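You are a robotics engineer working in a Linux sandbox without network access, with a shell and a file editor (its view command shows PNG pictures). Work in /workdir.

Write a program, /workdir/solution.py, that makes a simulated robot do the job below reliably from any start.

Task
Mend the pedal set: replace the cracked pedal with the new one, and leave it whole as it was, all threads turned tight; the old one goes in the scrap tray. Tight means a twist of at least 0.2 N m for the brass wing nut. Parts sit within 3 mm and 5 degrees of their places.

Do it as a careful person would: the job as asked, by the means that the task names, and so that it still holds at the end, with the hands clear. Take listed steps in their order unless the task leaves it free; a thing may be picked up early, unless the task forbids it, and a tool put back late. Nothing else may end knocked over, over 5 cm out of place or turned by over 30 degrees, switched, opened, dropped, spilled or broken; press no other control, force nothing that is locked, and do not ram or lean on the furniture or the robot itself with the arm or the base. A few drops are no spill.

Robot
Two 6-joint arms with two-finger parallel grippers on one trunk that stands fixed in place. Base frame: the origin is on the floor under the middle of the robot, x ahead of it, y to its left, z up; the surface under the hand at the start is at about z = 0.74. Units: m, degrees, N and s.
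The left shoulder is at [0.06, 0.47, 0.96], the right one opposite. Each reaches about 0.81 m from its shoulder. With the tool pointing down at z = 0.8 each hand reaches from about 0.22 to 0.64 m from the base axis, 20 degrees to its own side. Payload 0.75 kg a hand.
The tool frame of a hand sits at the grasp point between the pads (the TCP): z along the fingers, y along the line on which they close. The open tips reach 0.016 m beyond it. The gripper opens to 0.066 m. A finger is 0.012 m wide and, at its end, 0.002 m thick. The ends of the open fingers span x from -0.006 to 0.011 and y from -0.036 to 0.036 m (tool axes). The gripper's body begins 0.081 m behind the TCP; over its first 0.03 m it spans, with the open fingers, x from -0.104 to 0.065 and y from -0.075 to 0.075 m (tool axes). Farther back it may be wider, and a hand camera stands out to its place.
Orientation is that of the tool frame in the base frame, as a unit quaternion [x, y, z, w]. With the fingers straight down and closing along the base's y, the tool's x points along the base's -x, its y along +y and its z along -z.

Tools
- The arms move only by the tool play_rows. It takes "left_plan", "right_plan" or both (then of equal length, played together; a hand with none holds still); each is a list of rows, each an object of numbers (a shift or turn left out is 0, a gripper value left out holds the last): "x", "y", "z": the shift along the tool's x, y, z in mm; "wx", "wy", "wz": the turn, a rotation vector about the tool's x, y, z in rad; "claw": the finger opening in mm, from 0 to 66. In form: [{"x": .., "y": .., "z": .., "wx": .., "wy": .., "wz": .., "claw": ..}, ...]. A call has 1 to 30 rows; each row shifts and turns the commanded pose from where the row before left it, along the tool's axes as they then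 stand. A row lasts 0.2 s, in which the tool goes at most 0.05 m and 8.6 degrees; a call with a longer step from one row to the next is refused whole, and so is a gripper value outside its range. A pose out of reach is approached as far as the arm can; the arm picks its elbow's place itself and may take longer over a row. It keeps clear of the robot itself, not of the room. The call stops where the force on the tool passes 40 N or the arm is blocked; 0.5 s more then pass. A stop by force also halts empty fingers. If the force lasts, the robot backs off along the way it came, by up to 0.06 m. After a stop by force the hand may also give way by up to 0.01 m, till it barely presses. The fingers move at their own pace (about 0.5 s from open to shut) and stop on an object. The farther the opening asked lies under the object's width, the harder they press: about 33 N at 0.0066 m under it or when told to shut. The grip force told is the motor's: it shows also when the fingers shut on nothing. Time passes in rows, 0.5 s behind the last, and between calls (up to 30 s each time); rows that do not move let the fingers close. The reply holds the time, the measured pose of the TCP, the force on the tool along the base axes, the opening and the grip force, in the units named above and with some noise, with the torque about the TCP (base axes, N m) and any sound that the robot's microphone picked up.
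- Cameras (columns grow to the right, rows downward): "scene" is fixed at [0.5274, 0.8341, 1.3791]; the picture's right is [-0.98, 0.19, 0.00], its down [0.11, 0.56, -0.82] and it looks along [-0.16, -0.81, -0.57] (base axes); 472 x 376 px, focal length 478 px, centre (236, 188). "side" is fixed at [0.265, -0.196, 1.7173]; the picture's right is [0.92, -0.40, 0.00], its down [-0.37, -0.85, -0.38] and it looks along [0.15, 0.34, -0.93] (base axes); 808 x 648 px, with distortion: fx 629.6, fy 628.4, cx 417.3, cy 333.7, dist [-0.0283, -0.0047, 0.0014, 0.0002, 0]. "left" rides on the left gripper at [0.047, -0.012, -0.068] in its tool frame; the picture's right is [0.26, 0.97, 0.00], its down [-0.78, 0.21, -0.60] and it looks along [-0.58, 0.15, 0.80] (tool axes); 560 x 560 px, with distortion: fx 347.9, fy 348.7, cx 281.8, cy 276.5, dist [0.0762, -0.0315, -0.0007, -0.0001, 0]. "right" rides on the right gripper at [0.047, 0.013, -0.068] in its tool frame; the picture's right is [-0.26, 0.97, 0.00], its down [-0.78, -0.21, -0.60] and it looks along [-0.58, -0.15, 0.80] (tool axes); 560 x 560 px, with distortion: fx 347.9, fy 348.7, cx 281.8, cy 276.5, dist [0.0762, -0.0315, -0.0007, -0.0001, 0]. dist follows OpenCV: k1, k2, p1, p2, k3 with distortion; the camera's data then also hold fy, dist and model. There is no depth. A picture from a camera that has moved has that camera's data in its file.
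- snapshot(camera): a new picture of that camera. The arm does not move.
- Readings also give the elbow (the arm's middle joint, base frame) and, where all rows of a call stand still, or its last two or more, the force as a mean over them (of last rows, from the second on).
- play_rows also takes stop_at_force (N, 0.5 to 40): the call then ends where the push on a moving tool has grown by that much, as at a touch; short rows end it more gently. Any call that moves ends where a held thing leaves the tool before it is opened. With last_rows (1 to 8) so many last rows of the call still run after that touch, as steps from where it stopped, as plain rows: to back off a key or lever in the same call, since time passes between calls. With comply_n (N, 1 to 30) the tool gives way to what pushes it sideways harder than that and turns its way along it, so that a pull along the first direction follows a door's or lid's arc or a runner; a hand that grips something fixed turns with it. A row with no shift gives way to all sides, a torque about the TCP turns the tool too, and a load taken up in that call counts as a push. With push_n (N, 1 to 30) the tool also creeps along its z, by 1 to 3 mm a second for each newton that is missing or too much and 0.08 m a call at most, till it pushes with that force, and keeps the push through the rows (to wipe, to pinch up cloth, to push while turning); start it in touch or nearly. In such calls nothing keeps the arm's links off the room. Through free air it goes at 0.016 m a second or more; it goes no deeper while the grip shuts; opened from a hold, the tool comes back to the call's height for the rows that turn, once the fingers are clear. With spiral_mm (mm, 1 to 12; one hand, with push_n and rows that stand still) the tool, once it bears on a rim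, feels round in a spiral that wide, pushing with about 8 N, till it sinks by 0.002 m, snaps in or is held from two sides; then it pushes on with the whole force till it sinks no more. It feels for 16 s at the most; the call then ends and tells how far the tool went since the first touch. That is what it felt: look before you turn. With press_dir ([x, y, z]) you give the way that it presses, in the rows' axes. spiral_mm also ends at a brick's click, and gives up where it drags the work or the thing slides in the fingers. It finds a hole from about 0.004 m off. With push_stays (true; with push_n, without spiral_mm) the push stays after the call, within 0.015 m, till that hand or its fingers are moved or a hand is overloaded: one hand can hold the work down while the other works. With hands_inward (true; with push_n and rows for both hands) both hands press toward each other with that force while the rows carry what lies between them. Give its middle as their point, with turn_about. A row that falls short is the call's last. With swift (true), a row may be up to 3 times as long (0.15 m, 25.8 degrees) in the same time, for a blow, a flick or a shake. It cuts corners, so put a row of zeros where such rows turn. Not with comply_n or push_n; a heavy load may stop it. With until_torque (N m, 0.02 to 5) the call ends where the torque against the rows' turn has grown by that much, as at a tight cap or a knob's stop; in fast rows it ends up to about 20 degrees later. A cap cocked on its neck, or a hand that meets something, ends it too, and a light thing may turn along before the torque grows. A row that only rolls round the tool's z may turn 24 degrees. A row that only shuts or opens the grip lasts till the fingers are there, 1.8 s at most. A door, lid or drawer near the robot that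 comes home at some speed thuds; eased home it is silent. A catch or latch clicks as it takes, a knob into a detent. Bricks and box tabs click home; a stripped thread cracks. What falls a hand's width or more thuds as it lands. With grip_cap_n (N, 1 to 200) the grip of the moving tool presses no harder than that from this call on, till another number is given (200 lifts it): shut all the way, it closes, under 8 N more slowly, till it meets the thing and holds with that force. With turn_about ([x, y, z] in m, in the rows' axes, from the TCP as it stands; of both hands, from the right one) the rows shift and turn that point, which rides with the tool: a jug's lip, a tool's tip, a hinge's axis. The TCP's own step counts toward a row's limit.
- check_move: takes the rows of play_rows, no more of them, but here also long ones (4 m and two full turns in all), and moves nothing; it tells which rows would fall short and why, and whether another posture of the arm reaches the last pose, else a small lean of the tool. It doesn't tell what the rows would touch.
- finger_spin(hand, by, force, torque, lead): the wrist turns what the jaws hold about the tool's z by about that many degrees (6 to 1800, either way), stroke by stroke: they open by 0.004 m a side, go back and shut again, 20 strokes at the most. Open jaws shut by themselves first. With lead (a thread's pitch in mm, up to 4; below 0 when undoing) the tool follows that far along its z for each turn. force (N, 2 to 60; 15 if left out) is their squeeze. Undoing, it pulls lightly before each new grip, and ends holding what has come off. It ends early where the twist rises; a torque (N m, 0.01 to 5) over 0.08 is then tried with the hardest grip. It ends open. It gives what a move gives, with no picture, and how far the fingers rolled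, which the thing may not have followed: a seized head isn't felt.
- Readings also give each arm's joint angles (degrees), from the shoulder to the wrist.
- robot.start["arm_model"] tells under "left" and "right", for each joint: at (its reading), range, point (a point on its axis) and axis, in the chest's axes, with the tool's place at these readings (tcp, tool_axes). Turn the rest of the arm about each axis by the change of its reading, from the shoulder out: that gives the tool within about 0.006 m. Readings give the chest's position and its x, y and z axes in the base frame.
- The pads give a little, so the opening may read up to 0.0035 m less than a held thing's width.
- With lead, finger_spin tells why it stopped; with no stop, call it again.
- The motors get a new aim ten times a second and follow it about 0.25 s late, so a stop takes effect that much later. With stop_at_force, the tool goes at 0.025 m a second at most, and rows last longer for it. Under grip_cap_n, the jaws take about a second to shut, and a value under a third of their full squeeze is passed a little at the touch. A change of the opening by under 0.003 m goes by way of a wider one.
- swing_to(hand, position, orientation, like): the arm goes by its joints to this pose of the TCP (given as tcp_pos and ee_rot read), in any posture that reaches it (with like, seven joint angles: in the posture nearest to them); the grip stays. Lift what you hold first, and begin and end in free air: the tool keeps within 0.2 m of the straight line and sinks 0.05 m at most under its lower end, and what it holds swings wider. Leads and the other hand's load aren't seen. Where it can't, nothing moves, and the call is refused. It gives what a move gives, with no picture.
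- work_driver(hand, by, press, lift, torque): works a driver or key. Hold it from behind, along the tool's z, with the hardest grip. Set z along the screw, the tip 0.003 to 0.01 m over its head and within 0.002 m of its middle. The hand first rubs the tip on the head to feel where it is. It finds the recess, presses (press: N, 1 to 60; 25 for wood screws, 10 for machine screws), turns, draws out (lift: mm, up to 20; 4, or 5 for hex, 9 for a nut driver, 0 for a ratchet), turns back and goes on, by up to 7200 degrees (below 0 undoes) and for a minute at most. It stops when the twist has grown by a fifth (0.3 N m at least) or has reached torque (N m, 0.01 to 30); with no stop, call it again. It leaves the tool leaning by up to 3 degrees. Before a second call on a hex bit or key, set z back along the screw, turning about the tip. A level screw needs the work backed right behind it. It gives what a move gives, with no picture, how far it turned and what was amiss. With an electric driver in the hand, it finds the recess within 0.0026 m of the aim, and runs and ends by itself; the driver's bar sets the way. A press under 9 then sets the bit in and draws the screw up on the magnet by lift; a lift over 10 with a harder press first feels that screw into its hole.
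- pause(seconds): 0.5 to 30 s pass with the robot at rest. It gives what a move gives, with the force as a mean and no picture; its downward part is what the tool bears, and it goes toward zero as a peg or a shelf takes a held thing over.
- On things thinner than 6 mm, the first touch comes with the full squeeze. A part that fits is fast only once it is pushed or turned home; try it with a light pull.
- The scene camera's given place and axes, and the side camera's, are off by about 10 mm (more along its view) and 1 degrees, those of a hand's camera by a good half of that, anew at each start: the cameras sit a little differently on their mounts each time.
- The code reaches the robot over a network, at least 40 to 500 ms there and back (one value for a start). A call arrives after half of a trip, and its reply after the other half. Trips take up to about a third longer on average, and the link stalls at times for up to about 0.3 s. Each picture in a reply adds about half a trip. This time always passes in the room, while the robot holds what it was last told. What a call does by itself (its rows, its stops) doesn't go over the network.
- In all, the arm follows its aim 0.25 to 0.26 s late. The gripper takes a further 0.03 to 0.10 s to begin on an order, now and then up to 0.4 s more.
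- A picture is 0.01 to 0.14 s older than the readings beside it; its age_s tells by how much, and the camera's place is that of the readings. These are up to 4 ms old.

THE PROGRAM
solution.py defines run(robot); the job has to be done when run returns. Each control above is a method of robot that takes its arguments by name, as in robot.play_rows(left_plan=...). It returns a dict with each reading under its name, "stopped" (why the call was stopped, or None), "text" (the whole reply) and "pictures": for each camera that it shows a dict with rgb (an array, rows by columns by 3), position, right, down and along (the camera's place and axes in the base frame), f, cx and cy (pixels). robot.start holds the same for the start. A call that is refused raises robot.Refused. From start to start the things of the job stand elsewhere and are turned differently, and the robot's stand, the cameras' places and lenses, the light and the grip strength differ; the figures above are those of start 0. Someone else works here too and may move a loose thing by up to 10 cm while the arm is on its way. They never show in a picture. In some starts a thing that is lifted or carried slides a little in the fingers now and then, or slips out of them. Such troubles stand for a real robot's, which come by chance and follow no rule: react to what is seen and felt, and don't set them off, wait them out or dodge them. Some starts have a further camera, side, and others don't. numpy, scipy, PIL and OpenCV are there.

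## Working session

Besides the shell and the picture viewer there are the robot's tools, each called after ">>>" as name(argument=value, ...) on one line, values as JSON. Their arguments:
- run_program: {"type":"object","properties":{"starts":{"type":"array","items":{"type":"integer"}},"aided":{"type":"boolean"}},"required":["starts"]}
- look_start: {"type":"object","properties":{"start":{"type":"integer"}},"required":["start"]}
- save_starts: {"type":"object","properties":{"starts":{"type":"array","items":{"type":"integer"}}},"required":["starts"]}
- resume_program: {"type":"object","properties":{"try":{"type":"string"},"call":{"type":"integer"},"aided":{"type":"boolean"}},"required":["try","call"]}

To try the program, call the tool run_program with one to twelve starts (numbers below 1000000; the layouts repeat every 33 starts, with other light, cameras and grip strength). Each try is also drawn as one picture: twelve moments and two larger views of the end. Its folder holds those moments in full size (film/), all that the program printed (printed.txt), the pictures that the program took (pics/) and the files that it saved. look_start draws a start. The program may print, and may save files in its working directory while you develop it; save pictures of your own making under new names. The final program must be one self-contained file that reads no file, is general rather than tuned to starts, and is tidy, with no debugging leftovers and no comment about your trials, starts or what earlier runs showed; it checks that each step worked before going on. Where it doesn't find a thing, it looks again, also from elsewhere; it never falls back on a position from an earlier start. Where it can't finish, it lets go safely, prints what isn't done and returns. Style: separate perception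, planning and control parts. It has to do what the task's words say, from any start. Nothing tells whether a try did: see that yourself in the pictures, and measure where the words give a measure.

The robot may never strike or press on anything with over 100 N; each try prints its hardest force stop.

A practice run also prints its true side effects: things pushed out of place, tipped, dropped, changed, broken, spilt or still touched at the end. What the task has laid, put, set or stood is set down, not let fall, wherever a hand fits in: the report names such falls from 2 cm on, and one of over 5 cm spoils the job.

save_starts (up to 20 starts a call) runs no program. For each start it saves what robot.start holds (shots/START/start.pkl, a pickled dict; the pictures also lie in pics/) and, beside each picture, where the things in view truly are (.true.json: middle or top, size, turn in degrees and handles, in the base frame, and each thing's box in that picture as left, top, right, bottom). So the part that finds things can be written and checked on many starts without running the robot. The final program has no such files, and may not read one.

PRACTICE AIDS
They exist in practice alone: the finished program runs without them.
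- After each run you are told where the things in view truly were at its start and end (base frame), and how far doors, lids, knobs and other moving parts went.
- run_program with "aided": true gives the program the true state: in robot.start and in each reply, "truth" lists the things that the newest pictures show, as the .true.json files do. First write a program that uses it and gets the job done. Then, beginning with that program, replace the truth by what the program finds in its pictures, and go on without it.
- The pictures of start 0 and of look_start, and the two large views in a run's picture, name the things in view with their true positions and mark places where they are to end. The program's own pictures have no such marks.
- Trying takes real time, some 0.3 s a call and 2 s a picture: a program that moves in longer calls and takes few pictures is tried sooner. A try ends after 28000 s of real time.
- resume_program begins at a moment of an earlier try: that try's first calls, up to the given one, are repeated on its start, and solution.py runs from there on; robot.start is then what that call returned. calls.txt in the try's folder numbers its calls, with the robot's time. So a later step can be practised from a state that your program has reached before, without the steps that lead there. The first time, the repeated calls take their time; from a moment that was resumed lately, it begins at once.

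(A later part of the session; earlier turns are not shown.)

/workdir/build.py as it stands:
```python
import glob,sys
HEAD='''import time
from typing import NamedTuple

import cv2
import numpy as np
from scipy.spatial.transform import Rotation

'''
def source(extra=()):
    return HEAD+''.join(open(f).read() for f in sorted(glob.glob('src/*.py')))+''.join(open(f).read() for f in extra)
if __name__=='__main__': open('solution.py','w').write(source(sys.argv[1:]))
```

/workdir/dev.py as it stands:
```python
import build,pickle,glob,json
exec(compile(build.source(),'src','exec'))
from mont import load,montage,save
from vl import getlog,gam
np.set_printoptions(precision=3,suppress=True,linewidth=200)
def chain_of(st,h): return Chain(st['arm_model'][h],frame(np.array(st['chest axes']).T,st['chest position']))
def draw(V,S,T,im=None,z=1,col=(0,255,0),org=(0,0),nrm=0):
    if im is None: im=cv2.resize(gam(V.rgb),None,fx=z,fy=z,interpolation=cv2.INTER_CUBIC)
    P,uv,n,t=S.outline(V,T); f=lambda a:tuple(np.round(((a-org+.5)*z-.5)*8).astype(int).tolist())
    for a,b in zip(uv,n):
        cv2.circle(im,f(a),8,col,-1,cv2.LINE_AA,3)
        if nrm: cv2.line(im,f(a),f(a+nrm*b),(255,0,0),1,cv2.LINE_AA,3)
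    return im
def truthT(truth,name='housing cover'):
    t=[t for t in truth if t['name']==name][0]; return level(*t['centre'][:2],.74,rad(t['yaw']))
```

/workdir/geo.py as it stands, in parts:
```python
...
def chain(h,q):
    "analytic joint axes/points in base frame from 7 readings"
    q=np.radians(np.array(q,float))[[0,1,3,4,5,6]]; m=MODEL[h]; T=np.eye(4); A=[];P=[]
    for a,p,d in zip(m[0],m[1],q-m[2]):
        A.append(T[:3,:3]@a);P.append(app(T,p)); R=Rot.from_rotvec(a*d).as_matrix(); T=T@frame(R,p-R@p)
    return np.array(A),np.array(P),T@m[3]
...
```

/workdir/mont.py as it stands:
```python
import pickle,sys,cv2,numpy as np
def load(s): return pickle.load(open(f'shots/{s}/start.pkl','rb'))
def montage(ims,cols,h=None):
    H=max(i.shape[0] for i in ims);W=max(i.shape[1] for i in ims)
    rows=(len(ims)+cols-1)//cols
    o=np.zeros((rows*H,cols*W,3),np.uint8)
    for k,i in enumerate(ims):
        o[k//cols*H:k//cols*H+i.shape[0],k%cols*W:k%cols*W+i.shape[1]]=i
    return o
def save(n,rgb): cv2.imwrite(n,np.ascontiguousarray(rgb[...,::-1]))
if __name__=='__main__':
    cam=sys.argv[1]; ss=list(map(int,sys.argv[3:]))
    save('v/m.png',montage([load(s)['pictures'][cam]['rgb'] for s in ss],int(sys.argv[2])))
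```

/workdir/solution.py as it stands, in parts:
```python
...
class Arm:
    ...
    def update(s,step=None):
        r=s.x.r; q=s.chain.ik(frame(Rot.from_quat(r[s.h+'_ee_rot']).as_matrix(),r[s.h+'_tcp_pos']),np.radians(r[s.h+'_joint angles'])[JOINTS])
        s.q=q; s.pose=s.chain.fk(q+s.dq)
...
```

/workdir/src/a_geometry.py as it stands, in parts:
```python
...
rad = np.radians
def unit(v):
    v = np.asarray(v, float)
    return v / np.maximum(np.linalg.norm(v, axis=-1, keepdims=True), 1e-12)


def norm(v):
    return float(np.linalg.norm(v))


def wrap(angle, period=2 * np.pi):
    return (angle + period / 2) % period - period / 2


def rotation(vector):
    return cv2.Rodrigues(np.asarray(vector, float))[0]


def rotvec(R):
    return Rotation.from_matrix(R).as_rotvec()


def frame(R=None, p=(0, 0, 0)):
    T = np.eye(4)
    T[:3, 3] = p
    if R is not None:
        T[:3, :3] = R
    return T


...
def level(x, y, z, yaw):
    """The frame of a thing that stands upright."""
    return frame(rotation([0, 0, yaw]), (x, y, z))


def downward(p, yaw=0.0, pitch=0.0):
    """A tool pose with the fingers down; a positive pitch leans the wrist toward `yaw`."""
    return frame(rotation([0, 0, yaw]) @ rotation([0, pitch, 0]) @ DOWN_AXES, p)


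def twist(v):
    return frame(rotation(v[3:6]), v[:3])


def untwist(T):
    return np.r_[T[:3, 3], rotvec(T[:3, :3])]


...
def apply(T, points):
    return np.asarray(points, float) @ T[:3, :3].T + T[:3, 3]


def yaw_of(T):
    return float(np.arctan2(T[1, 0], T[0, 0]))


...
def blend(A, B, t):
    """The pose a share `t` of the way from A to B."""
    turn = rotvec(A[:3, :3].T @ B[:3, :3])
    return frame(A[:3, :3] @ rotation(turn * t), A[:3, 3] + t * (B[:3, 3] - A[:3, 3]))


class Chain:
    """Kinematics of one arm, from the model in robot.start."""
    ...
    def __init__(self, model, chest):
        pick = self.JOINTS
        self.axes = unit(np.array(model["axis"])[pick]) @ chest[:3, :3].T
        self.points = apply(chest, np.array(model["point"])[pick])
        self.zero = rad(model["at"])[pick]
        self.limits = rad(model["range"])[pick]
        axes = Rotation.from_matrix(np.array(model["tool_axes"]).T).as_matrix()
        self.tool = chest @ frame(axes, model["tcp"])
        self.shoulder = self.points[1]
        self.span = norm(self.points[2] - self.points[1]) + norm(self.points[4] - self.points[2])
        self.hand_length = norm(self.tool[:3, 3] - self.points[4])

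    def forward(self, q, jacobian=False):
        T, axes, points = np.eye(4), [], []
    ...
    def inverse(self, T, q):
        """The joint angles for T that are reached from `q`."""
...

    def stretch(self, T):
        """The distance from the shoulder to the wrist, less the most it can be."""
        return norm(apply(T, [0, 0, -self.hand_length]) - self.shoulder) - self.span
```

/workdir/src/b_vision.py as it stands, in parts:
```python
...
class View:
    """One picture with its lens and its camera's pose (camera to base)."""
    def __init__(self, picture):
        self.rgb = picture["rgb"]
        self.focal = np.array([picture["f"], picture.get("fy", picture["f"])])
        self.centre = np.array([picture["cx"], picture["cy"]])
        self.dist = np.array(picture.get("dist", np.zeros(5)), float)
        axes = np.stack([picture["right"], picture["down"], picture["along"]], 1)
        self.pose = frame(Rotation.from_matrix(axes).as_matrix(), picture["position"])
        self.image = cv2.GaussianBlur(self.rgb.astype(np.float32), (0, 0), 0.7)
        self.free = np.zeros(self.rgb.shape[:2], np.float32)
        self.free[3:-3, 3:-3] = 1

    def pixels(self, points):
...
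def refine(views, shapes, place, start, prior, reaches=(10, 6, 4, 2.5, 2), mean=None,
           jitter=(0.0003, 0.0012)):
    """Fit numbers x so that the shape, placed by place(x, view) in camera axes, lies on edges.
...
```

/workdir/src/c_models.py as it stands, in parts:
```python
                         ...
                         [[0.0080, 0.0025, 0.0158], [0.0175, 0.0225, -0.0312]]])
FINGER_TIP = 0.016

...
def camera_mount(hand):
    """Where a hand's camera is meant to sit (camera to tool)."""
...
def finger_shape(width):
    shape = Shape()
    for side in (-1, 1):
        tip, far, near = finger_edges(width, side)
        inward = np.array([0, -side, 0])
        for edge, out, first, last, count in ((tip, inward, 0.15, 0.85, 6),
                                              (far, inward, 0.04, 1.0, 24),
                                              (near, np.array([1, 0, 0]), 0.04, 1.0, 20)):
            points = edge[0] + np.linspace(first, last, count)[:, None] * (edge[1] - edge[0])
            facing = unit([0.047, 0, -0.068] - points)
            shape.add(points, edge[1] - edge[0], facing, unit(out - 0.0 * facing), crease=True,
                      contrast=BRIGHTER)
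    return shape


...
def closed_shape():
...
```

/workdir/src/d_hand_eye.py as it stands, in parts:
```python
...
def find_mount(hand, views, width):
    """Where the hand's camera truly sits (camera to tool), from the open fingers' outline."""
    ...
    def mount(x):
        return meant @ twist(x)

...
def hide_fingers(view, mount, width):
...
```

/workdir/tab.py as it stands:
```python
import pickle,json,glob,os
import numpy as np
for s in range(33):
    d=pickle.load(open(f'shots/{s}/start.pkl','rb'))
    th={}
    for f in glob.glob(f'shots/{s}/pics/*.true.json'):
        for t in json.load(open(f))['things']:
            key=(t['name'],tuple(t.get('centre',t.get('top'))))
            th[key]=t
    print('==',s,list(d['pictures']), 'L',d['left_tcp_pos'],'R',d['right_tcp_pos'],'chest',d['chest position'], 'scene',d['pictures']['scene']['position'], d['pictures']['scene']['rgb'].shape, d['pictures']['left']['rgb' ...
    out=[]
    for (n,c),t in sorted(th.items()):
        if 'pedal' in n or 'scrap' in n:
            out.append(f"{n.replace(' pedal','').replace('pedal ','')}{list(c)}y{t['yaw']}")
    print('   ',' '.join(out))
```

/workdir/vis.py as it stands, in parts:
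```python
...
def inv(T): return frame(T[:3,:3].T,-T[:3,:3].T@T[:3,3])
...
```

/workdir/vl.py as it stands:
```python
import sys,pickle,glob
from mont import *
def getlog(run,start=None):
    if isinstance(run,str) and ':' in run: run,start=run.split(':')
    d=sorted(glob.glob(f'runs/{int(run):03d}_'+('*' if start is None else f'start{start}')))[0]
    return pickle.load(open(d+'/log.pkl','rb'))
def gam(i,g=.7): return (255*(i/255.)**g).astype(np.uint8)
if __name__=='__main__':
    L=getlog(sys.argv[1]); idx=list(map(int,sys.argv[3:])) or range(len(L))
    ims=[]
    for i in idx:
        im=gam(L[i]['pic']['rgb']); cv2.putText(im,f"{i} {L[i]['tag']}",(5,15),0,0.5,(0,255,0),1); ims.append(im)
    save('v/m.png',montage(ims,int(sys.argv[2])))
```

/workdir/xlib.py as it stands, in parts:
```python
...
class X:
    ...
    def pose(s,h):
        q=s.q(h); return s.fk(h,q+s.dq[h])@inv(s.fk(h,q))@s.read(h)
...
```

View /workdir/start0/pics/000_side.png

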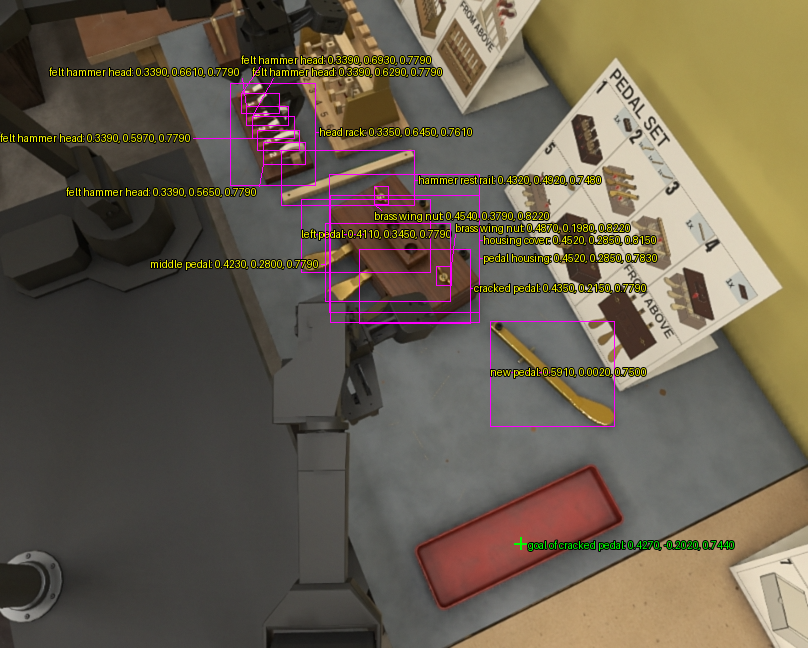

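View /workdir/start0/pics/000_scene.png

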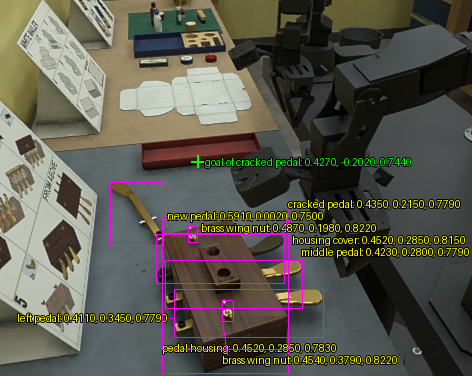

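```bash
cd /workdir && cat shots/0/pics/000_side.true.json | head -c 3500; echo; python3 tab.py | grep -v '^==' | cut -c1-420 | head -5; cat reach.py; python3 reach.py
```

```text
{"time_s": 0.0, "things": [{"name": "pedal housing", "centre": [0.452, 0.285, 0.783], "size": [0.25, 0.136, 0.086], "yaw": -80.0, "tilt": 0, "foot_top_z": [0.74, 0.825], "box": [330, 195, 479, 322]}, {"name": "left pedal", "centre": [0.411, 0.345, 0.779], "size": [0.051, 0.246, 0.021], "yaw": -80.0, "tilt": 0, "foot_top_z": [0.769, 0.79], "box": [301, 199, 430, 272]}, {"name": "middle pedal", "centre": [0.423, 0.28, 0.779], "size": [0.038, 0.246, 0.021], "yaw": -80.0, "tilt": 0, "foot_top_z": [0.769, 0.79], "box": [325, 223, 450, 301]}, {"name": "new pedal", "centre": [0.591, 0.002, 0.75], "size": [0.051, 0.246, 0.021], "yaw": 20.0, "tilt": 0, "foot_top_z": [0.74, 0.761], "box": [490, 321, 614, 426]}, {"name": "housing cover", "centre": [0.452, 0.285, 0.815], "size": [0.25, 0.135, 0.038], "yaw": -80.0, "tilt": 0, "foot_top_z": [0.796, 0.834], "box": [329, 174, 479, 312]}, {"name": "brass wing nut", "centre": [0.454, 0.379, 0.822], "size": [0.038, 0.014, 0.019], "yaw": -80.0, "tilt": 0, "foot_top_z": [0.812, 0.831], "box": [374, 186, 388, 204]}, {"name": "brass wing nut", "centre": [0.487, 0.198, 0.822], "size": [0.038, 0.014, 0.019], "yaw": -80.0, "tilt": 0, "foot_top_z": [0.812, 0.831], "box": [436, 266, 451, 285]}, {"name": "cracked pedal", "centre": [0.435, 0.215, 0.779], "size": [0.051, 0.246, 0.021], "yaw": -80.0, "tilt": 0, "foot_top_z": [0.769, 0.79], "box": [359, 249, 470, 323]}, {"name": "brass scrap", "top": [0.427, -0.202, 0.744], "size": [0.089, 0.294], "yaw": -90.0}, {"name": "felt hammer head", "centre": [0.339, 0.565, 0.779], "size": [0.01, 0.077, 0.029], "yaw": -90.0, "tilt": 0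, "foot_top_z": [0.765, 0.794], "box": [263, 142, 305, 164]}, {"name": "felt hammer head", "centre": [0.339, 0.597, 0.779], "size": [0.01, 0.077, 0.019], "yaw": -90.0, "tilt": 0, "foot_top_z": [0.77, 0.789], "box": [257, 130, 299, 150]}, {"name": "hammer rest rail", "centre": [0.432, 0.492, 0.748], "size": [0.256, 0.02, 0.016], "yaw": -1.0, "tilt": 0, "foot_top_z": [0.74, 0.756], "box": [281, 150, 414, 205]}, {"name": "felt hammer head", "centre": [0.339, 0.629, 0.779], "size": [0.01, 0.077, 0.026], "yaw": -90.0, "tilt": 0, "foot_top_z": [0.767, 0.792], "box": [252, 116, 294, 138]}, {"name": "felt hammer head", "centre": [0.339, 0.661, 0.779], "size": [0.01, 0.077, 0.016], "yaw": -90.0, "tilt": 0, "foot_top_z": [0.771, 0.787], "box": [246, 106, 288, 125]}, {"name": "head rack", "centre": [0.335, 0.645, 0.761], "size": [0.21, 0.095, 0.042], "yaw": -90.0, "tilt": 0, "foot_top_z": [0.74, 0.782], "box": [230, 83, 315, 185]}, {"name": "felt hammer head", "centre": [0.339, 0.693, 0.779], "size": [0.01, 0.077, 0.032], "yaw": -90.0, "tilt": 0, "foot_top_z": [0.763, 0.795], "box": [241, 93, 279, 113]}]}
    brass scrap[0.427, -0.202, 0.744]y-90.0 cracked[0.435, 0.215, 0.779]y-80.0 left[0.411, 0.345, 0.779]y-80.0 middle[0.423, 0.28, 0.779]y-80.0 new[0.591, 0.002, 0.75]y20.0 housing[0.452, 0.285, 0.783]y-80.0
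    brass scrap[0.427, -0.202, 0.744]y-90.0 cracked[0.388, 0.124, 0.779]y-148.0 left[0.5, 0.195, 0.779]y-148.0 middle[0.444, 0.159, 0.779]y-148.0 new[0.476, -0.07, 0.75]y73.0 housing[0.46, 0.134, 0.783]y-148.0 scrap tray[0.427, -0.202, 0.754]y-90.0
    brass scrap[0.427, -0.252, 0.744]y-90.0 cracked[0.375, 0.109, 0.779]y-125.0 left[0.452, 0.217, 0.779]y-125.0 middle[0.413, 0.163, 0.779]y-125.0 new[0.453, -0.074, 0.75]y-82.0 housing[0.437, 0.146, 0.783]y-125.0 scrap tray[0.427, -0.252, 0.754]y-90.0
    brass scrap[0.477, -0.352, 0.744]y-90.0 cracked[0.422, 0.028, 0.779]y-70.0 left[0.377, 0.153, 0.779]y-70.0 middle[0.4, 0.09, 0.779]y-70.0 new[0.54, -0.176, 0.75]y39.0 housing[0.428, 0.1, 0.783]y-70.0
    brass scrap[0.427, -0.252, 0.744]y-90.0 cracked[0.431, 0.079, 0.779]y-68.0 left[0.381, 0.202, 0.779]y-68.0 middle[0.406, 0.14, 0.779]y-68.0 new[0.442, -0.088, 0.75]y-112.0 housing[0.434, 0.152, 0.783]y-68.0 scrap tray[0.427, -0.252, 0.754]y-90.0
import pickle,json,glob,os
import numpy as np
def things(s):
    th={}
    for f in glob.glob(f'shots/{s}/pics/*.true.json'):
        for t in json.load(open(f))['things']:
            th[(t['name'],tuple(t.get('centre',t.get('top'))))]=t
    return th
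if __name__=='__main__':
  L=np.array([.06,.47]);R=np.array([.06,-.47])
  for s in range(33):
    th=things(s); g=lambda n:[t for (m,c),t in th.items() if m==n]
    h=g('pedal housing')[0]; a=np.radians(h['yaw']); u=np.array([np.cos(a),np.sin(a)]); v=np.array([-u[1],u[0]]); c=np.array(h['centre'][:2])
    nuts=sorted([((np.array(t['centre'][:2])-c)@u,(np.array(t['centre'][:2])-c)@v,t['yaw']-h['yaw']) for t in g('brass wing nut')])
    P={'nutL':c-0.092*u+0.018*v,'nutR':c+0.092*u+0.018*v,'cov':c,'crk':np.array(g('cracked pedal')[0]['centre'][:2]),'new':np.array(g('new pedal')[0]['centre'][:2]),'tray':np.array(g('brass scrap')[0]['top'][:2])}
    print(f"{s:2d} yaw{h['yaw']:5.0f} "+' '.join(f"{k} {np.linalg.norm(p-L):.2f}/{np.linalg.norm(p-R):.2f}" for k,p in P.items()), [tuple(np.round(n,3).tolist()) for n in nuts])
 0 yaw  -80 nutL 0.40/0.94 nutR 0.51/0.79 cov 0.43/0.85 crk 0.45/0.78 new 0.71/0.71 tray 0.77/0.45 [(-0.092, 0.018, 0.0), (0.092, 0.019, 0.0)]
 1 yaw -148 nutL 0.57/0.80 nutR 0.52/0.63 cov 0.52/0.72 crk 0.48/0.68 new 0.68/0.58 tray 0.77/0.45 [(-0.092, 0.017, 0.0), (0.092, 0.018, 0.0)]
 2 yaw -125 nutL 0.51/0.81 nutR 0.53/0.63 cov 0.50/0.72 crk 0.48/0.66 new 0.67/0.56 tray 0.81/0.43 [(-0.092, 0.018, 0.0), (0.091, 0.018, 0.0)]
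 3 yaw  -70 nutL 0.45/0.75 nutR 0.61/0.64 cov 0.52/0.68 crk 0.57/0.62 new 0.80/0.56 tray 0.92/0.43 [(-0.092, 0.019, 0.0), (0.092, 0.018, 0.0)]
 4 yaw  -68 nutL 0.42/0.80 nutR 0.58/0.69 cov 0.49/0.73 crk 0.54/0.66 new 0.68/0.54 tray 0.81/0.43 [(-0.092, 0.018, 0.0), (0.092, 0.018, 0.0)]
 5 yaw  -76 nutL 0.50/0.82 nutR 0.64/0.71 cov 0.56/0.75 crk 0.59/0.68 new 0.63/0.50 tray 0.81/0.43 [(-0.092, 0.019, 0.0), (0.092, 0.017, 0.0)]
 6 yaw -120 nutL 0.58/0.73 nutR 0.64/0.55 cov 0.59/0.63 crk 0.58/0.57 new 0.79/0.49 tray 0.92/0.43 [(-0.092, 0.018, 0.0), (0.092, 0.019, 0.0)]
 7 yaw -146 nutL 0.51/0.93 nutR 0.42/0.76 cov 0.45/0.85 crk 0.39/0.81 new 0.63/0.69 tray 0.79/0.50 [(-0.092, 0.02, 0.0), (0.092, 0.019, 0.0)]
 8 yaw  -84 nutL 0.54/0.86 nutR 0.65/0.73 cov 0.58/0.78 crk 0.60/0.72 new 0.71/0.64 tray 0.84/0.55 [(-0.093, 0.019, 0.0), (0.092, 0.018, 0.0)]
 9 yaw -134 nutL 0.54/0.80 nutR 0.53/0.62 cov 0.51/0.71 crk 0.48/0.65 new 0.62/0.51 tray 0.77/0.45 [(-0.092, 0.019, 0.0), (0.092, 0.018, 0.0)]
10 yaw  -55 nutL 0.47/0.75 nutR 0.65/0.70 cov 0.56/0.70 crk 0.62/0.66 new 0.73/0.50 tray 0.90/0.50 [(-0.093, 0.017, 0.0), (0.091, 0.019, 0.0)]
11 yaw  -61 nutL 0.46/0.73 nutR 0.64/0.65 cov 0.55/0.67 crk 0.60/0.61 new 0.70/0.46 tray 0.85/0.40 [(-0.092, 0.019, 0.0), (0.092, 0.018, 0.0)]
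12 yaw  -66 nutL 0.52/0.82 nutR 0.68/0.73 cov 0.59/0.76 crk 0.63/0.70 new 0.71/0.48 tray 0.88/0.45 [(-0.092, 0.018, 0.0), (0.092, 0.019, 0.0)]
13 yaw -105 nutL 0.54/0.80 nutR 0.61/0.63 cov 0.55/0.71 crk 0.56/0.64 new 0.76/0.45 tray 0.92/0.43 [(-0.093, 0.018, 0.0), (0.091, 0.018, 0.0)]
14 yaw  -57 nutL 0.43/0.84 nutR 0.60/0.77 cov 0.51/0.78 crk 0.56/0.73 new 0.70/0.60 tray 0.81/0.43 [(-0.092, 0.018, 0.0), (0.092, 0.017, 0.0)]
15 yaw -111 nutL 0.56/0.79 nutR 0.62/0.62 cov 0.57/0.70 crk 0.57/0.63 new 0.69/0.43 tray 0.85/0.40 [(-0.092, 0.018, 0.0), (0.092, 0.018, 0.0)]
16 yaw  -64 nutL 0.47/0.88 nutR 0.61/0.79 cov 0.53/0.81 crk 0.57/0.76 new 0.68/0.59 tray 0.85/0.40 [(-0.092, 0.018, 0.0), (0.091, 0.019, 0.0)]
17 yaw -143 nutL 0.58/0.91 nutR 0.51/0.74 cov 0.52/0.83 crk 0.47/0.78 new 0.67/0.60 tray 0.77/0.45 [(-0.093, 0.018, 0.0), (0.092, 0.019, 0.0)]
18 yaw  -37 nutL 0.47/0.88 nutR 0.65/0.87 cov 0.55/0.85 crk 0.62/0.82 new 0.69/0.68 tray 0.83/0.47 [(-0.092, 0.018, 0.0), (0.092, 0.019, 0.0)]
19 yaw -107 nutL 0.56/0.78 nutR 0.64/0.61 cov 0.58/0.69 crk 0.59/0.62 new 0.73/0.51 tray 0.85/0.40 [(-0.092, 0.018, 0.0), (0.092, 0.019, 0.0)]
20 yaw -123 nutL 0.60/0.95 nutR 0.58/0.77 cov 0.57/0.86 crk 0.54/0.79 new 0.62/0.60 tray 0.79/0.50 [(-0.092, 0.019, 0.0), (0.092, 0.018, 0.0)]
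21 yaw  -51 nutL 0.46/0.75 nutR 0.64/0.71 cov 0.54/0.71 crk 0.61/0.66 new 0.77/0.58 tray 0.83/0.47 [(-0.092, 0.018, 0.0), (0.092, 0.018, 0.0)]
22 yaw -146 nutL 0.64/0.90 nutR 0.57/0.72 cov 0.58/0.82 crk 0.53/0.76 new 0.74/0.69 tray 0.86/0.52 [(-0.091, 0.018, 0.0), (0.092, 0.018, 0.0)]
23 yaw  -51 nutL 0.43/0.88 nutR 0.60/0.82 cov 0.51/0.83 crk 0.56/0.78 new 0.60/0.55 tray 0.81/0.43 [(-0.092, 0.019, 0.0), (0.093, 0.018, 0.0)]
24 yaw  -84 nutL 0.52/0.71 nutR 0.66/0.58 cov 0.58/0.63 crk 0.62/0.56 new 0.74/0.71 tray 0.83/0.47 [(-0.093, 0.019, 0.0), (0.091, 0.019, 0.0)]
25 yaw  -39 nutL 0.40/0.77 nutR 0.59/0.75 cov 0.49/0.74 crk 0.56/0.70 new 0.74/0.53 tray 0.83/0.47 [(-0.092, 0.018, 0.0), (0.092, 0.018, 0.0)]
26 yaw -107 nutL 0.51/0.76 nutR 0.60/0.59 cov 0.53/0.67 crk 0.54/0.60 new 0.74/0.54 tray 0.85/0.40 [(-0.091, 0.018, 0.0), (0.093, 0.018, 0.0)]
27 yaw  -75 nutL 0.40/0.92 nutR 0.51/0.79 cov 0.44/0.84 crk 0.46/0.77 new 0.66/0.64 tray 0.79/0.50 [(-0.092, 0.017, 0.0), (0.092, 0.019, 0.0)]
28 yaw  -91 nutL 0.44/0.88 nutR 0.54/0.72 cov 0.47/0.79 crk 0.48/0.72 new 0.58/0.56 tray 0.77/0.45 [(-0.092, 0.017, 0.0), (0.092, 0.019, 0.0)]
29 yaw  -79 nutL 0.54/0.84 nutR 0.67/0.73 cov 0.59/0.77 crk 0.62/0.71 new 0.68/0.54 tray 0.79/0.50 [(-0.092, 0.019, 0.0), (0.091, 0.019, 0.0)]
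30 yaw  -46 nutL 0.48/0.68 nutR 0.66/0.65 cov 0.57/0.64 crk 0.64/0.60 new 0.79/0.52 tray 0.85/0.40 [(-0.092, 0.017, 0.0), (0.092, 0.019, 0.0)]
31 yaw -108 nutL 0.49/0.76 nutR 0.57/0.58 cov 0.51/0.67 crk 0.52/0.60 new 0.69/0.52 tray 0.82/0.49 [(-0.092, 0.018, 0.0), (0.092, 0.018, 0.0)]
32 yaw  -53 nutL 0.48/0.86 nutR 0.64/0.81 cov 0.55/0.81 crk 0.60/0.77 new 0.69/0.59 tray 0.83/0.47 [(-0.092, 0.019, 0.0), (0.092, 0.019, 0.0)]
```

```bash
cd /workdir && cat > t2.py <<'E'
from dev import *
L=getlog('5:28')
for e in L[:3]:
    p=e['pic']; print({k:v for k,v in p.items() if k!='rgb'}); print({k:v for k,v in e['r'].items() if k.startswith('left')})
np.set_printoptions(precision=5)
for s in (0,1,2):
  st=load(s)
  for h in('left','right'):
    T=frame(Rotation.from_quat(st[h+'_ee_rot']).as_matrix(),st[h+'_tcp_pos']); M=inv(T)@View(st['pictures'][h]).pose
    print(untwist(inv(camera_mount(h))@M))
for e in L[:8]:
    st=e['r'];h='left'
    T=frame(Rotation.from_quat(st[h+'_ee_rot']).as_matrix(),st[h+'_tcp_pos']); M=inv(T)@View(e['pic']).pose
    print(untwist(inv(camera_mount(h))@M))
FM,FV=pickle.load(open('fm.pkl','rb')); D=[]
np.set_printoptions(precision=2)
for s in range(33):
    st=load(s)
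    for k,h in enumerate(('left','right')):
        V=View(st['pictures'][h]); M,f=find_mount(h,[V],st[h+'_gripper_width'])
        m=np.r_[M[:3,3]-camera_mount(h)[:3,3],rotvec(camera_mount(h)[:3,:3].T@M[:3,:3])]
        d=m-FV[2*s+k]; d[2]+=.00125
        if abs(d[:3]).max()>.0012 or abs(d[3:]).max()>.008: print(s,h,m*1e3,FV[2*s+k]*1e3,f.share,f.count)
E
python3 t2.py
```

```text
{'position': array([0.272, 0.349, 1.089]), 'right': array([-0.254,  0.967,  0.011]), 'down': array([0.785, 0.2  , 0.587]), 'along': array([ 0.565,  0.158, -0.81 ]), 'f': 347.9, 'cx': 281.8, 'cy': 276.5, 'fy': 348.7, 'dist': array([ 0.076, -0.032, -0.001, -0.   ,  0.   ]), 'model': 'radial', 'age_s': 0.104}
{'left_tcp_pos': [0.3188, 0.3624, 1.0203], 'left_ee_rot': [0.001, 1.0, 0.003, -0.008], 'left_force': [-0.3, 0.2, -0.2], 'left_wrist_torque': [-0.02, 0.02, 0.0], 'left_gripper_width': 0.0659, 'left_gripper_force': 0.1, 'left_joint angles': [22.6, -13.6, 0.0, 112.3, 0.0, 82.3, 22.5], 'left_elbow': [0.0495, 0.476, 1.265]}
{'position': array([0.463, 0.294, 1.084]), 'right': array([ 0.817, -0.577, -0.014]), 'down': array([-0.552, -0.788,  0.273]), 'along': array([-0.168, -0.215, -0.962]), 'f': 347.9, 'cx': 281.8, 'cy': 276.5, 'fy': 348.7, 'dist': array([ 0.076, -0.032, -0.001, -0.   ,  0.   ]), 'model': 'radial', 'age_s': 0.099}
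{'left_tcp_pos': [0.4497, 0.2766, 1.0034], 'left_ee_rot': [0.925, 0.334, 0.145, -0.109], 'left_force': [6.2, -4.5, -0.1], 'left_mean force': [5.79, -4.68, -0.85], 'left_wrist_torque': [-0.17, -0.06, 0.1], 'left_gripper_width': 0.0659, 'left_gripper_force': 0.0, 'left_joint angles': [35.8, 15.1, 0.0, 83.3, -21.0, 83.1, -101.7], 'left_elbow': [0.1702, 0.3909, 1.2342]}
{'position': array([0.541, 0.337, 1.014]), 'right': array([ 0.888, -0.455, -0.068]), 'down': array([-0.302, -0.688,  0.66 ]), 'along': array([-0.347, -0.566, -0.748]), 'f': 347.9, 'cx': 281.8, 'cy': 276.5, 'fy': 348.7, 'dist': array([ 0.076, -0.032, -0.001, -0.   ,  0.   ]), 'model': 'radial', 'age_s': 0.083}
{'left_tcp_pos': [0.5117, 0.2902, 0.9505], 'left_ee_rot': [0.912, 0.408, -0.054, -0.001], 'left_force': [-5.1, 0.8, 0.5], 'left_mean force': [-4.52, 0.96, 0.35], 'left_wrist_torque': [0.08, 0.07, 0.1], 'left_gripper_width': 0.0659, 'left_gripper_force': 0.0, 'left_joint angles': [20.0, 30.6, 0.0, 66.8, 4.2, 87.1, -112.3], 'left_elbow': [0.2553, 0.4007, 1.1859]}
[-0.00017  0.00029  0.00001  0.00056  0.00044 -0.00079]
[ 0.00124  0.00059  0.00063  0.00095  0.00103 -0.002  ]
[-0.0008   0.00011 -0.00023 -0.00029  0.00196  0.00074]
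[0.00028 0.00117 0.00113 0.00022 0.00042 0.00136]
[ 0.00002 -0.00016 -0.00037 -0.00095  0.00122  0.00047]
[-0.0016  -0.0005  -0.00045 -0.00055  0.00259  0.00083]
[-0.00033  0.00005 -0.0005  -0.00119  0.00102  0.00028]
[-0.      -0.00025 -0.00024 -0.00104  0.00049 -0.00141]
[-0.0001  -0.00033 -0.00035 -0.00025  0.0016   0.00066]
[-0.00022 -0.00021 -0.00038 -0.00062  0.00069  0.00031]
[-0.00001 -0.00047 -0.00005 -0.00089  0.00165  0.00026]
[ 0.00002  0.00006 -0.0001  -0.00077 -0.00004 -0.0007 ]
[ 0.00017 -0.00041 -0.00017  0.00093 -0.00008 -0.00137]
[ 0.00025 -0.00028 -0.00023  0.00033  0.00068 -0.00071]
11 right [ 1.9   1.31 -5.38 -2.22 -5.6  11.68] [ 0.18 -4.31  3.04 -1.18 21.01 -4.69] 0.9325842696629213 83
```

```bash
cd /workdir && cat > t2.py <<'E'
from dev import *
FM,FV=pickle.load(open('fm.pkl','rb'))
st=load(11);h='right';V=View(st['pictures'][h]); M,f=find_mount(h,[V],st[h+'_gripper_width'])
print(f.spread*1e3)
v=FV[23].copy(); v[2]-=.00125; M2=frame(camera_mount(h)[:3,:3]@rotation(v[3:]),camera_mount(h)[:3,3]+v[:3])
im=draw(V,finger_shape(.066),inv(M),z=2); im=draw(V,finger_shape(.066),inv(M2),im=im,z=2,col=(255,0,0))
save('v/m.png',im[500:])
print(repr(getlog('5:28')[1]['pic']['position'].tolist()),getlog('5:28')[1]['pic']['right'].tolist())
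E
python3 t2.py
```

```text
[0.179 0.169 0.11  1.822 1.783 0.702]
[0.4634, 0.2939, 1.0841] [0.8166, -0.577, -0.014]
```

View /workdir/v/m.png

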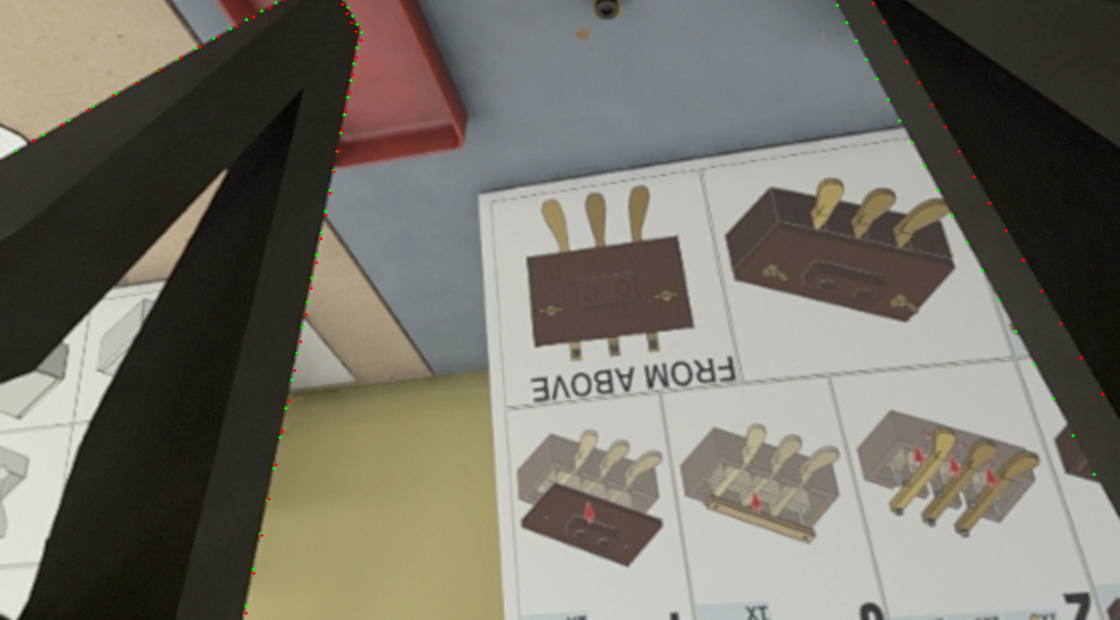

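```bash
cd /workdir && sed -i 's/unit(out - 0.0 \* facing)/out/' src/c_models.py && cat > t3.py <<'E'
from dev import *
import time
for s in (1,4,28):
    L=getlog(f'5:{s}'); st=load(s); h='left'; ch=chain_of(st,h)
    Vs=[View(e['pic']) for e in L]
    M,f=find_mount(h,Vs[::4],.066)
    G=[]
    for e,V in zip(L,Vs):
        r=e['r']; V.read=frame(Rotation.from_quat(r[h+'_ee_rot']).as_matrix(),r[h+'_tcp_pos']); V.q0=rad(r[h+'_joint angles'])[Chain.JOINTS]
        G.append(untwist(inv(camera_mount(h))@inv(V.read)@V.pose)); hide_fingers(V,M,.066)
    G=np.array(G); print('given',G.mean(0)*1e3,G.std(0)*1e3); given=camera_mount(h)@twist(G.mean(0))
    tr=[t for e in L for t in e['truth'] if t['name']=='housing cover'][0]; x0=[*tr['centre'][:2],rad(tr['yaw'])]
    for mode in ('read','pic'):
        for V in Vs: V.q=ch.inverse(V.read if mode=='read' else V.pose@inv(given),V.q0)
        def place(x,V): return inv(ch.forward(V.q+x[:6])@M)@level(x[6],x[7],.74,x[8])
        t=time.time(); f=refine(Vs,closed_shape(),place,np.r_[np.zeros(6),x0],np.r_[rad([.4,.3,.3,1.5,1.5,1.5]),.02,.02,.05],reaches=(24,16,10,6,4,2.5,2))
        res=[]
        for V in Vs:
            T=place(f.x,V); g=refine([V],closed_shape(),lambda x,V:T@twist(x),np.zeros(6),[.01]*3+[.03]*3,reaches=(4,2.5,2),jitter=(1e-6,1e-6)); res.append(g.x)
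        print(s,mode,np.degrees(f.x[:6]),(f.x[6:]-x0)*1e3,'share %.2f'%f.share,'res',np.median(np.abs(res),0)*1.48e3,'t %.1f'%(time.time()-t))
E
python3 t3.py
```

```text
given [-0.17  -0.048 -0.035  0.143  0.499 -0.633] [0.218 0.262 0.158 0.909 0.678 0.718]
1 read [ 0.024 -0.028 -0.2   -0.545 -1.193 -0.268] [5.591 1.431 6.38 ] share 0.93 res [0.598 0.641 0.479 3.365 3.667 1.511] t 2.7
1 pic [ 0.023 -0.027 -0.203 -0.551 -1.193 -0.296] [5.623 1.209 5.887] share 0.93 res [0.549 0.659 0.398 3.268 2.709 1.383] t 1.6
given [-0.028 -0.009  0.101 -0.241 -0.141 -0.829] [0.214 0.263 0.163 1.28  1.492 0.903]
4 read [-0.012 -0.081 -0.003  1.268 -1.195 -0.012] [ 1.964 -4.094 -5.181] share 0.93 res [0.484 0.298 0.203 1.695 2.176 1.434] t 1.6
4 pic [-0.012 -0.108  0.044  1.281 -1.136 -0.035] [ 1.951 -3.757 -5.659] share 0.93 res [0.214 0.272 0.197 2.438 2.165 1.057] t 1.7
given [-0.034  0.035 -0.085 -0.134  0.07  -0.936] [0.221 0.264 0.166 0.8   0.817 0.843]
28 read [ 0.029 -0.096  0.191 -1.819  0.314 -0.984] [ 0.725  4.853 12.897] share 0.92 res [0.326 0.539 0.304 3.811 2.493 1.183] t 1.6
28 pic [ 0.03  -0.093  0.184 -1.827  0.346 -0.981] [ 0.824  5.118 12.854] share 0.92 res [0.249 0.431 0.218 3.446 2.867 0.889] t 1.7
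```

```bash
cd /workdir && cat >> src/d_hand_eye.py <<'E'
def find_offsets(chain, mount, offsets, views, shape, thing):
    """The joints' offsets from their readings, from views of one thing on the bench."""
    def standing(x):
        return level(x[6], x[7], BENCH, x[8])

    def place(x, view):
        return inv(chain.forward(view.joints + x[:6]) @ mount) @ standing(x)

    start = np.r_[offsets, thing[:2, 3], yaw_of(thing)]
    fit = refine(views, shape, place, start, np.r_[rad([0.4, 0.3, 0.3, 1.5, 1.5, 1.5]), 1, 1, 1],
                 reaches=(26, 18, 12, 8, 5, 3, 2), mean=np.r_[np.zeros(6), start[6:]])
    return fit.x[:6], standing(fit.x), fit


E
sed -i 's/^FINGER_TIP = 0.016$/FINGER_TIP = 0.016\nBENCH = 0.74/' src/c_models.py
cat > src/m_arm.py <<'E'
# ======================================================================================
# Control: one arm
# ======================================================================================

OPEN = 0.066
ROW_KEYS = ("x", "y", "z", "wx", "wy", "wz")


class Stuck(Exception):
    """The job cannot go on."""


class Arm:
    """Knows where its tool truly is, and allows for the sag and friction of its soft joints."""

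    def __init__(self, robot, hand):
        self.robot, self.hand = robot, hand
        chest = frame(np.array(robot.start["chest axes"]).T, robot.start["chest position"])
        self.chain = Chain(robot.start["arm_model"][hand], chest)
        self.offsets = np.zeros(6)
        self.mount = camera_mount(hand)
        self.slack = np.zeros(6)
        self.take(robot.start)

    def take(self, reply):
        def told(name):
            return reply[f"{self.hand}_{name}"]

        read = frame(Rotation.from_quat(told("ee_rot")).as_matrix(), told("tcp_pos"))
        self.joints = self.chain.inverse(read, rad(told("joint angles"))[Chain.JOINTS])
        self.width = told("gripper_width")
        self.force, self.torque = np.array(told("force")), np.array(told("wrist_torque"))
        self.stopped = reply.get("stopped")

    @property
    def pose(self):
        return self.chain.forward(self.joints + self.offsets)

    def play(self, rows, **options):
        self.take(self.robot.play_rows(**{self.hand + "_plan": rows}, **options))

    def claw(self, width, **options):
        self.play([{"claw": 1000 * width}], **options)

    def look(self):
        view = View(self.robot.snapshot(camera=self.hand)["pictures"][self.hand])
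        view.joints = self.chain.inverse(view.pose @ inv(camera_mount(self.hand)), self.joints)
        view.width = self.width
        return self.settle(view)

    def settle(self, view):
        """Give the view the camera's pose as best known, and leave the fingers out of it."""
        view.tool = self.chain.forward(view.joints + self.offsets)
        view.pose = view.tool @ self.mount
        view.clear()
        hide_fingers(view, self.mount, view.width)
        return view

    def solve(self, T):
        """The joint readings at which the tool truly is at T."""
        seed = self.joints + self.offsets
        turned = self.chain.forward(seed)
        z = T[:3, 2]
        lean = rotation(np.cross(turned[:3, 2], z) / max(0.5, np.sqrt((1 + turned[:3, 2] @ z) / 2)))
        q = self.chain.inverse(frame(lean @ turned[:3, :3], T[:3, 3]), seed)
        q = self.chain.inverse(T, self.chain.roll_to(q, T)) - self.offsets
        q[5] = wrap(q[5])
        return q

    def margin(self, T):
        """How far the pose is from being out of reach; 0.01 m counts as much as 5 degrees."""
        if self.chain.stretch(T) > 0:
            return -self.chain.stretch(T)
        q = self.solve(T)
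        room = np.minimum(q - self.chain.limits[:, 0], self.chain.limits[:, 1] - q).min()
        return min(-self.chain.stretch(T), room * 0.01 / rad(5))

    def path(self, T, step):
        """Joint readings along the straight way to T; the last joint turns evenly."""
        start, goal = self.pose, self.solve(T)
        swing = np.arccos(np.clip(start[:3, 2] @ T[:3, 2], -1, 1))
        roll = goal[5] - self.joints[5]
        count = int(np.ceil(max(norm(T[:3, 3] - start[:3, 3]) / step, swing / rad(6.5), 1e-3,
                                np.hypot(abs(roll) + abs(goal[0] - self.joints[0]), swing)
                                / rad(6.5))))
        q, way = self.joints + self.offsets, []
        for t in np.arange(1, count + 1) / count:
            now = self.chain.forward(q)
            z = unit(start[:3, 2] + t * (T[:3, 2] - start[:3, 2]))
            there = start[:3, 3] + t * (T[:3, 3] - start[:3, 3])
            q = self.chain.inverse(frame(rotation(np.cross(now[:3, 2], z)) @ now[:3, :3], there), q)
            q[5] = self.joints[5] + self.offsets[5] + t * roll
            way.append(q - self.offsets)
        way[-1] = goal
        return way

    def lag(self, q):
        """How far the joints' aims lie from their readings at rest: middle and half range."""
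        arm = norm((apply(self.chain.forward(q), [0, 0, -0.15]) - self.chain.shoulder)[:2])
        return (rad([0, -2.3 * arm, -0.55, 0, 0, 0]),
                rad([0.27, 1.5 * arm, 0.43, 0.18, 0.13, 0.4]))

    def follow(self, way, lead=1.0, **options):
        """Play a list of joint readings; `lead` is the share of the friction's play taken up."""
        while way and not self.play_part(way[:24], lead, options):
            way = way[24:]

    def play_part(self, way, lead, options):
        q, before, slack = self.joints, self.joints, self.slack.copy()
        sag, band = self.lag(q)
        aim, rows = self.chain.forward(q + sag + slack), []
        for goal in way:
            sag, band = self.lag(goal)
            push = np.clip((goal - q) / rad(0.12), -1, 1)
            slack = np.clip(slack + lead * (push * band - abs(push) * slack), -band, band)
            q, last, aim = goal, aim, self.chain.forward(goal + sag + slack)
            move = untwist(inv(last) @ aim)
            parts = int(max(norm(move[:3]) / 0.049, norm(move[3:]) / rad(8.4))) + 1
            for k in range(parts):
                part = untwist(inv(blend(last, aim, k / parts)) @ blend(last, aim, (k + 1) / parts))
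                rows.append(dict(zip(ROW_KEYS, map(float, np.r_[1000 * part[:3], part[3:]]))))
        for k in range(0, len(rows), 30):
            self.play(rows[k:k + 30], **options)
            if self.stopped:
                self.slack[:] = 0
                return True
        seen = np.clip(slack + q - self.joints, -band, band)
        moved = self.joints - before
        sure = 0.7 * np.clip((abs(moved) - rad(0.15)) / rad(0.3), 0, 1)
        self.slack = seen + sure * (np.where(slack * moved > 0, np.sign(moved) * band, seen) - seen)
        return False

    def miss(self, T):
        error = untwist(inv(self.pose) @ T)
        return max(norm(error[:3]), 0.06 * norm(error[3:]))

    def go(self, T, within=None, step=0.03, **options):
        """Go straight to T, and with `within` correct until the tool is that near."""
        self.follow(self.path(T, step), **options)
        for _ in range(4 if within else 0):
            if self.stopped or self.miss(T) < within:
                break
            self.follow(self.path(T, step), lead=0.7, **options)

    def roll(self, angle, **options):
        """Turn the last joint alone, about the tool's z."""
        count = int(abs(angle) / rad(22)) + 1
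        self.play([{"wz": angle / count}] * count, **options)
        self.slack[5] = self.lag(self.joints)[1][5] * np.sign(angle) * self.chain.roll_sense


E
python3 - <<'E'
import re
p='/workdir/src/a_geometry.py'; s=open(p).read()
s=s.replace('''        self.hand_length = norm(self.tool[:3, 3] - self.points[4])
''','''        self.hand_length = norm(self.tool[:3, 3] - self.points[4])
        self.roll_sense = np.sign(self.axes[5] @ self.tool[:3, 2])
''')
s=s.replace('''    def stretch(self, T):''','''    def roll_to(self, q, T):
        """`q` with the last joint turned so that the tool's x is nearest to that of T."""
        return q + np.eye(6)[5] * self.roll_sense * yaw_of(inv(self.forward(q)) @ T)

    def stretch(self, T):''')
open(p,'w').write(s)
p='/workdir/src/b_vision.py'; s=open(p).read()
s=s.replace('''        self.free = np.zeros(self.rgb.shape[:2], np.float32)
        self.free[3:-3, 3:-3] = 1
''','''        self.clear()

    def clear(self):
        self.free = np.zeros(self.rgb.shape[:2], np.float32)
        self.free[3:-3, 3:-3] = 1
''')
open(p,'w').write(s)
E
cat > devlib.py <<'E'
# ---- dev only ----
import pickle,base64,zlib
np.set_printoptions(precision=2,suppress=True,linewidth=200)
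class Spy:
    """counts calls, logs pictures"""
    def __init__(s,robot,n=0): s.robot=robot; s.start=robot.start; s.n=n; s.log=[]; s.last=robot.start; s.Refused=robot.Refused; s.truth={}; s.tag=''; s.note(robot.start)
    def note(s,r):
        new={}
        for t in r.get('truth') or []: new.setdefault(t['name'],[]).append(t)
        s.truth.update(new)
    def __getattr__(s,name):
        if name.startswith('__'): raise AttributeError(name)
        def f(**k):
            s.n+=1; r=getattr(s.robot,name)(**k); s.note(r)
            if name=='snapshot': s.log.append(dict(tag=s.tag,cam=k['camera'],pic=r['pictures'][k['camera']],n=s.n,truth=r.get('truth'),r={a:b for a,b in s.last.items() if a not in('pictures','text','truth')}))
            elif 'left_tcp_pos' in r:
                s.last=r; x=s.extra()
                if x: print('  [%d]'%s.n,*x)
            return r
        return f
    def extra(s): return [l for l in s.last['text'].split('\n') if l.strip() and not l.startswith(('left_','right_','chest','t:','left joints','right joints'))]
    def dump(s): pickle.dump(s.log,open('log.pkl','wb'))
    def T(s,name,k=0):
        t=s.truth[name][k]; return level(*t['centre'][:2],BENCH,rad(t['yaw']))
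    def tell(s,*names):
        for n in names:
            for t in s.truth.get(n,[]): print('    truth',n,t.get('centre'),t.get('size'),t.get('yaw'),t.get('tilt'),t.get('foot_top_z'))
_look=Arm.look
def _logged(self):
    v=_look(self); self.robot.log[-1].update(joints=v.joints,width=v.width,offsets=self.offsets.copy(),mount=self.mount.copy(),tool=v.tool); return v
Arm.look=_logged
class _P(pickle.Pickler):
    def persistent_id(s,o): return 'robot' if isinstance(o,Spy) else None
    def reducer_override(s,o):
        if isinstance(o,type) and globals().get(o.__name__) is o and o.__module__==Spy.__module__: return (eval,('__import__("builtins")._G["%s"]'%o.__name__,))
        return NotImplemented
class _U(pickle.Unpickler):
    def persistent_load(s,i): return s.spy
import builtins,io; builtins._G=globals()
def checkpoint(spy,state,name):
    with open(f'state_{name}.pkl','wb') as f: _P(f).dump((spy.n,spy.truth,state))
    print('CHECKPOINT',name,'call',spy.n)
def restore(spy):
    u=_U(io.BytesIO(zlib.decompress(base64.b64decode(STATE)))); u.spy=spy; spy.n,t,state=u.load(); t.update(spy.truth); spy.truth=t; return state
def show(A,tag='',H=np.eye(4)):
    T=inv(H)@A.pose; print(tag,'p',T[:3,3]*1e3,'z',np.degrees(T[:2,2]),'yaw %.1f'%np.degrees(np.arctan2(-T[1,0],-T[0,0])),'F',A.force,'T',A.torque,'w',A.width)
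E
cat > build.py <<'E'
import glob,sys,base64,zlib
HEAD='''from typing import NamedTuple

import cv2
import numpy as np
from scipy.spatial.transform import Rotation

'''
def source(extra=()):
    out=HEAD+''.join(open(f).read() for f in sorted(glob.glob('src/*.py')))
    for f in extra:
        if f.endswith('.pkl'): out+='STATE=%r\n'%base64.b64encode(zlib.compress(open(f,'rb').read())).decode()
        else: out+=open(f).read()
    return out
if __name__=='__main__': open('solution.py','w').write(source(sys.argv[1:]).rstrip()+'\n')
E
cat > t4.py <<'E'
from dev import *
class R: start=load(28)
for h in('left','right'):
    A=Arm(R,h); print(np.degrees(A.joints),A.chain.roll_sense,A.chain.span,A.chain.hand_length)
    for T in (downward([.45,.2 if h=='left' else -.2,.85],rad(100),rad(20)),downward([.4,0,.85],rad(-130),rad(-20)),downward([.4,0,.85],rad(179),0)):
        q=A.solve(T); print(np.degrees(q),untwist(inv(A.chain.forward(q))@T),A.margin(T),len(A.path(T,.03)))
        w=A.path(T,.03); P=[A.chain.forward(q) for q in [A.joints]+w]; print(max(np.degrees(norm(untwist(inv(a)@b)[3:])) for a,b in zip(P,P[1:])))
E
python3 t4.py; cat runs/009_start28/calls.txt | head -5
```

```text
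[ 22.543 -13.613 112.342   0.049  82.29   22.368] -1.0 0.6057960651637815 0.19972969233441482
[ 28.185  25.059  99.2    22.295  45.251 113.781] [-0.  0.  0. -0. -0. -0.] 0.0898829285646302 16
7.06851426742988
[ 47.425  52.093  49.348  20.345  76.716 -87.028] [-0.  0.  0.  0. -0.  0.] 0.033196622250293295 21
7.317414356942167
[  54.132   55.746   39.956   -0.037   84.265 -126.917] [ 0.  0.  0.  0.  0. -0.] 0.01881104177184789 28
7.456741103108068
[ 57.33   44.087  33.572   0.089 103.776  56.846] 1.0 0.6058231458782652 0.19975770323068895
[ 41.745  38.193  75.65  -17.368  77.605 -52.839] [-0. -0.  0.  0.  0. -0.] 0.06361440511001777 20
5.374220517102347
[  53.686   60.801   33.698    1.136  105.425 -176.349] [ 0.052 -0.004 -0.026  0.003 -0.     0.001] -0.04706769664215593 37
17.961098315578052
[  54.128   55.741   39.984   -0.039   84.258 -124.916] [ 0. -0.  0. -0.  0.  0.] 0.018833839937136165 29
6.16255549440119
1 2.6 s play_rows
2 6.0 s play_rows
3 7.2 s play_rows
4 8.2 s play_rows
5 9.0 s play_rows
```

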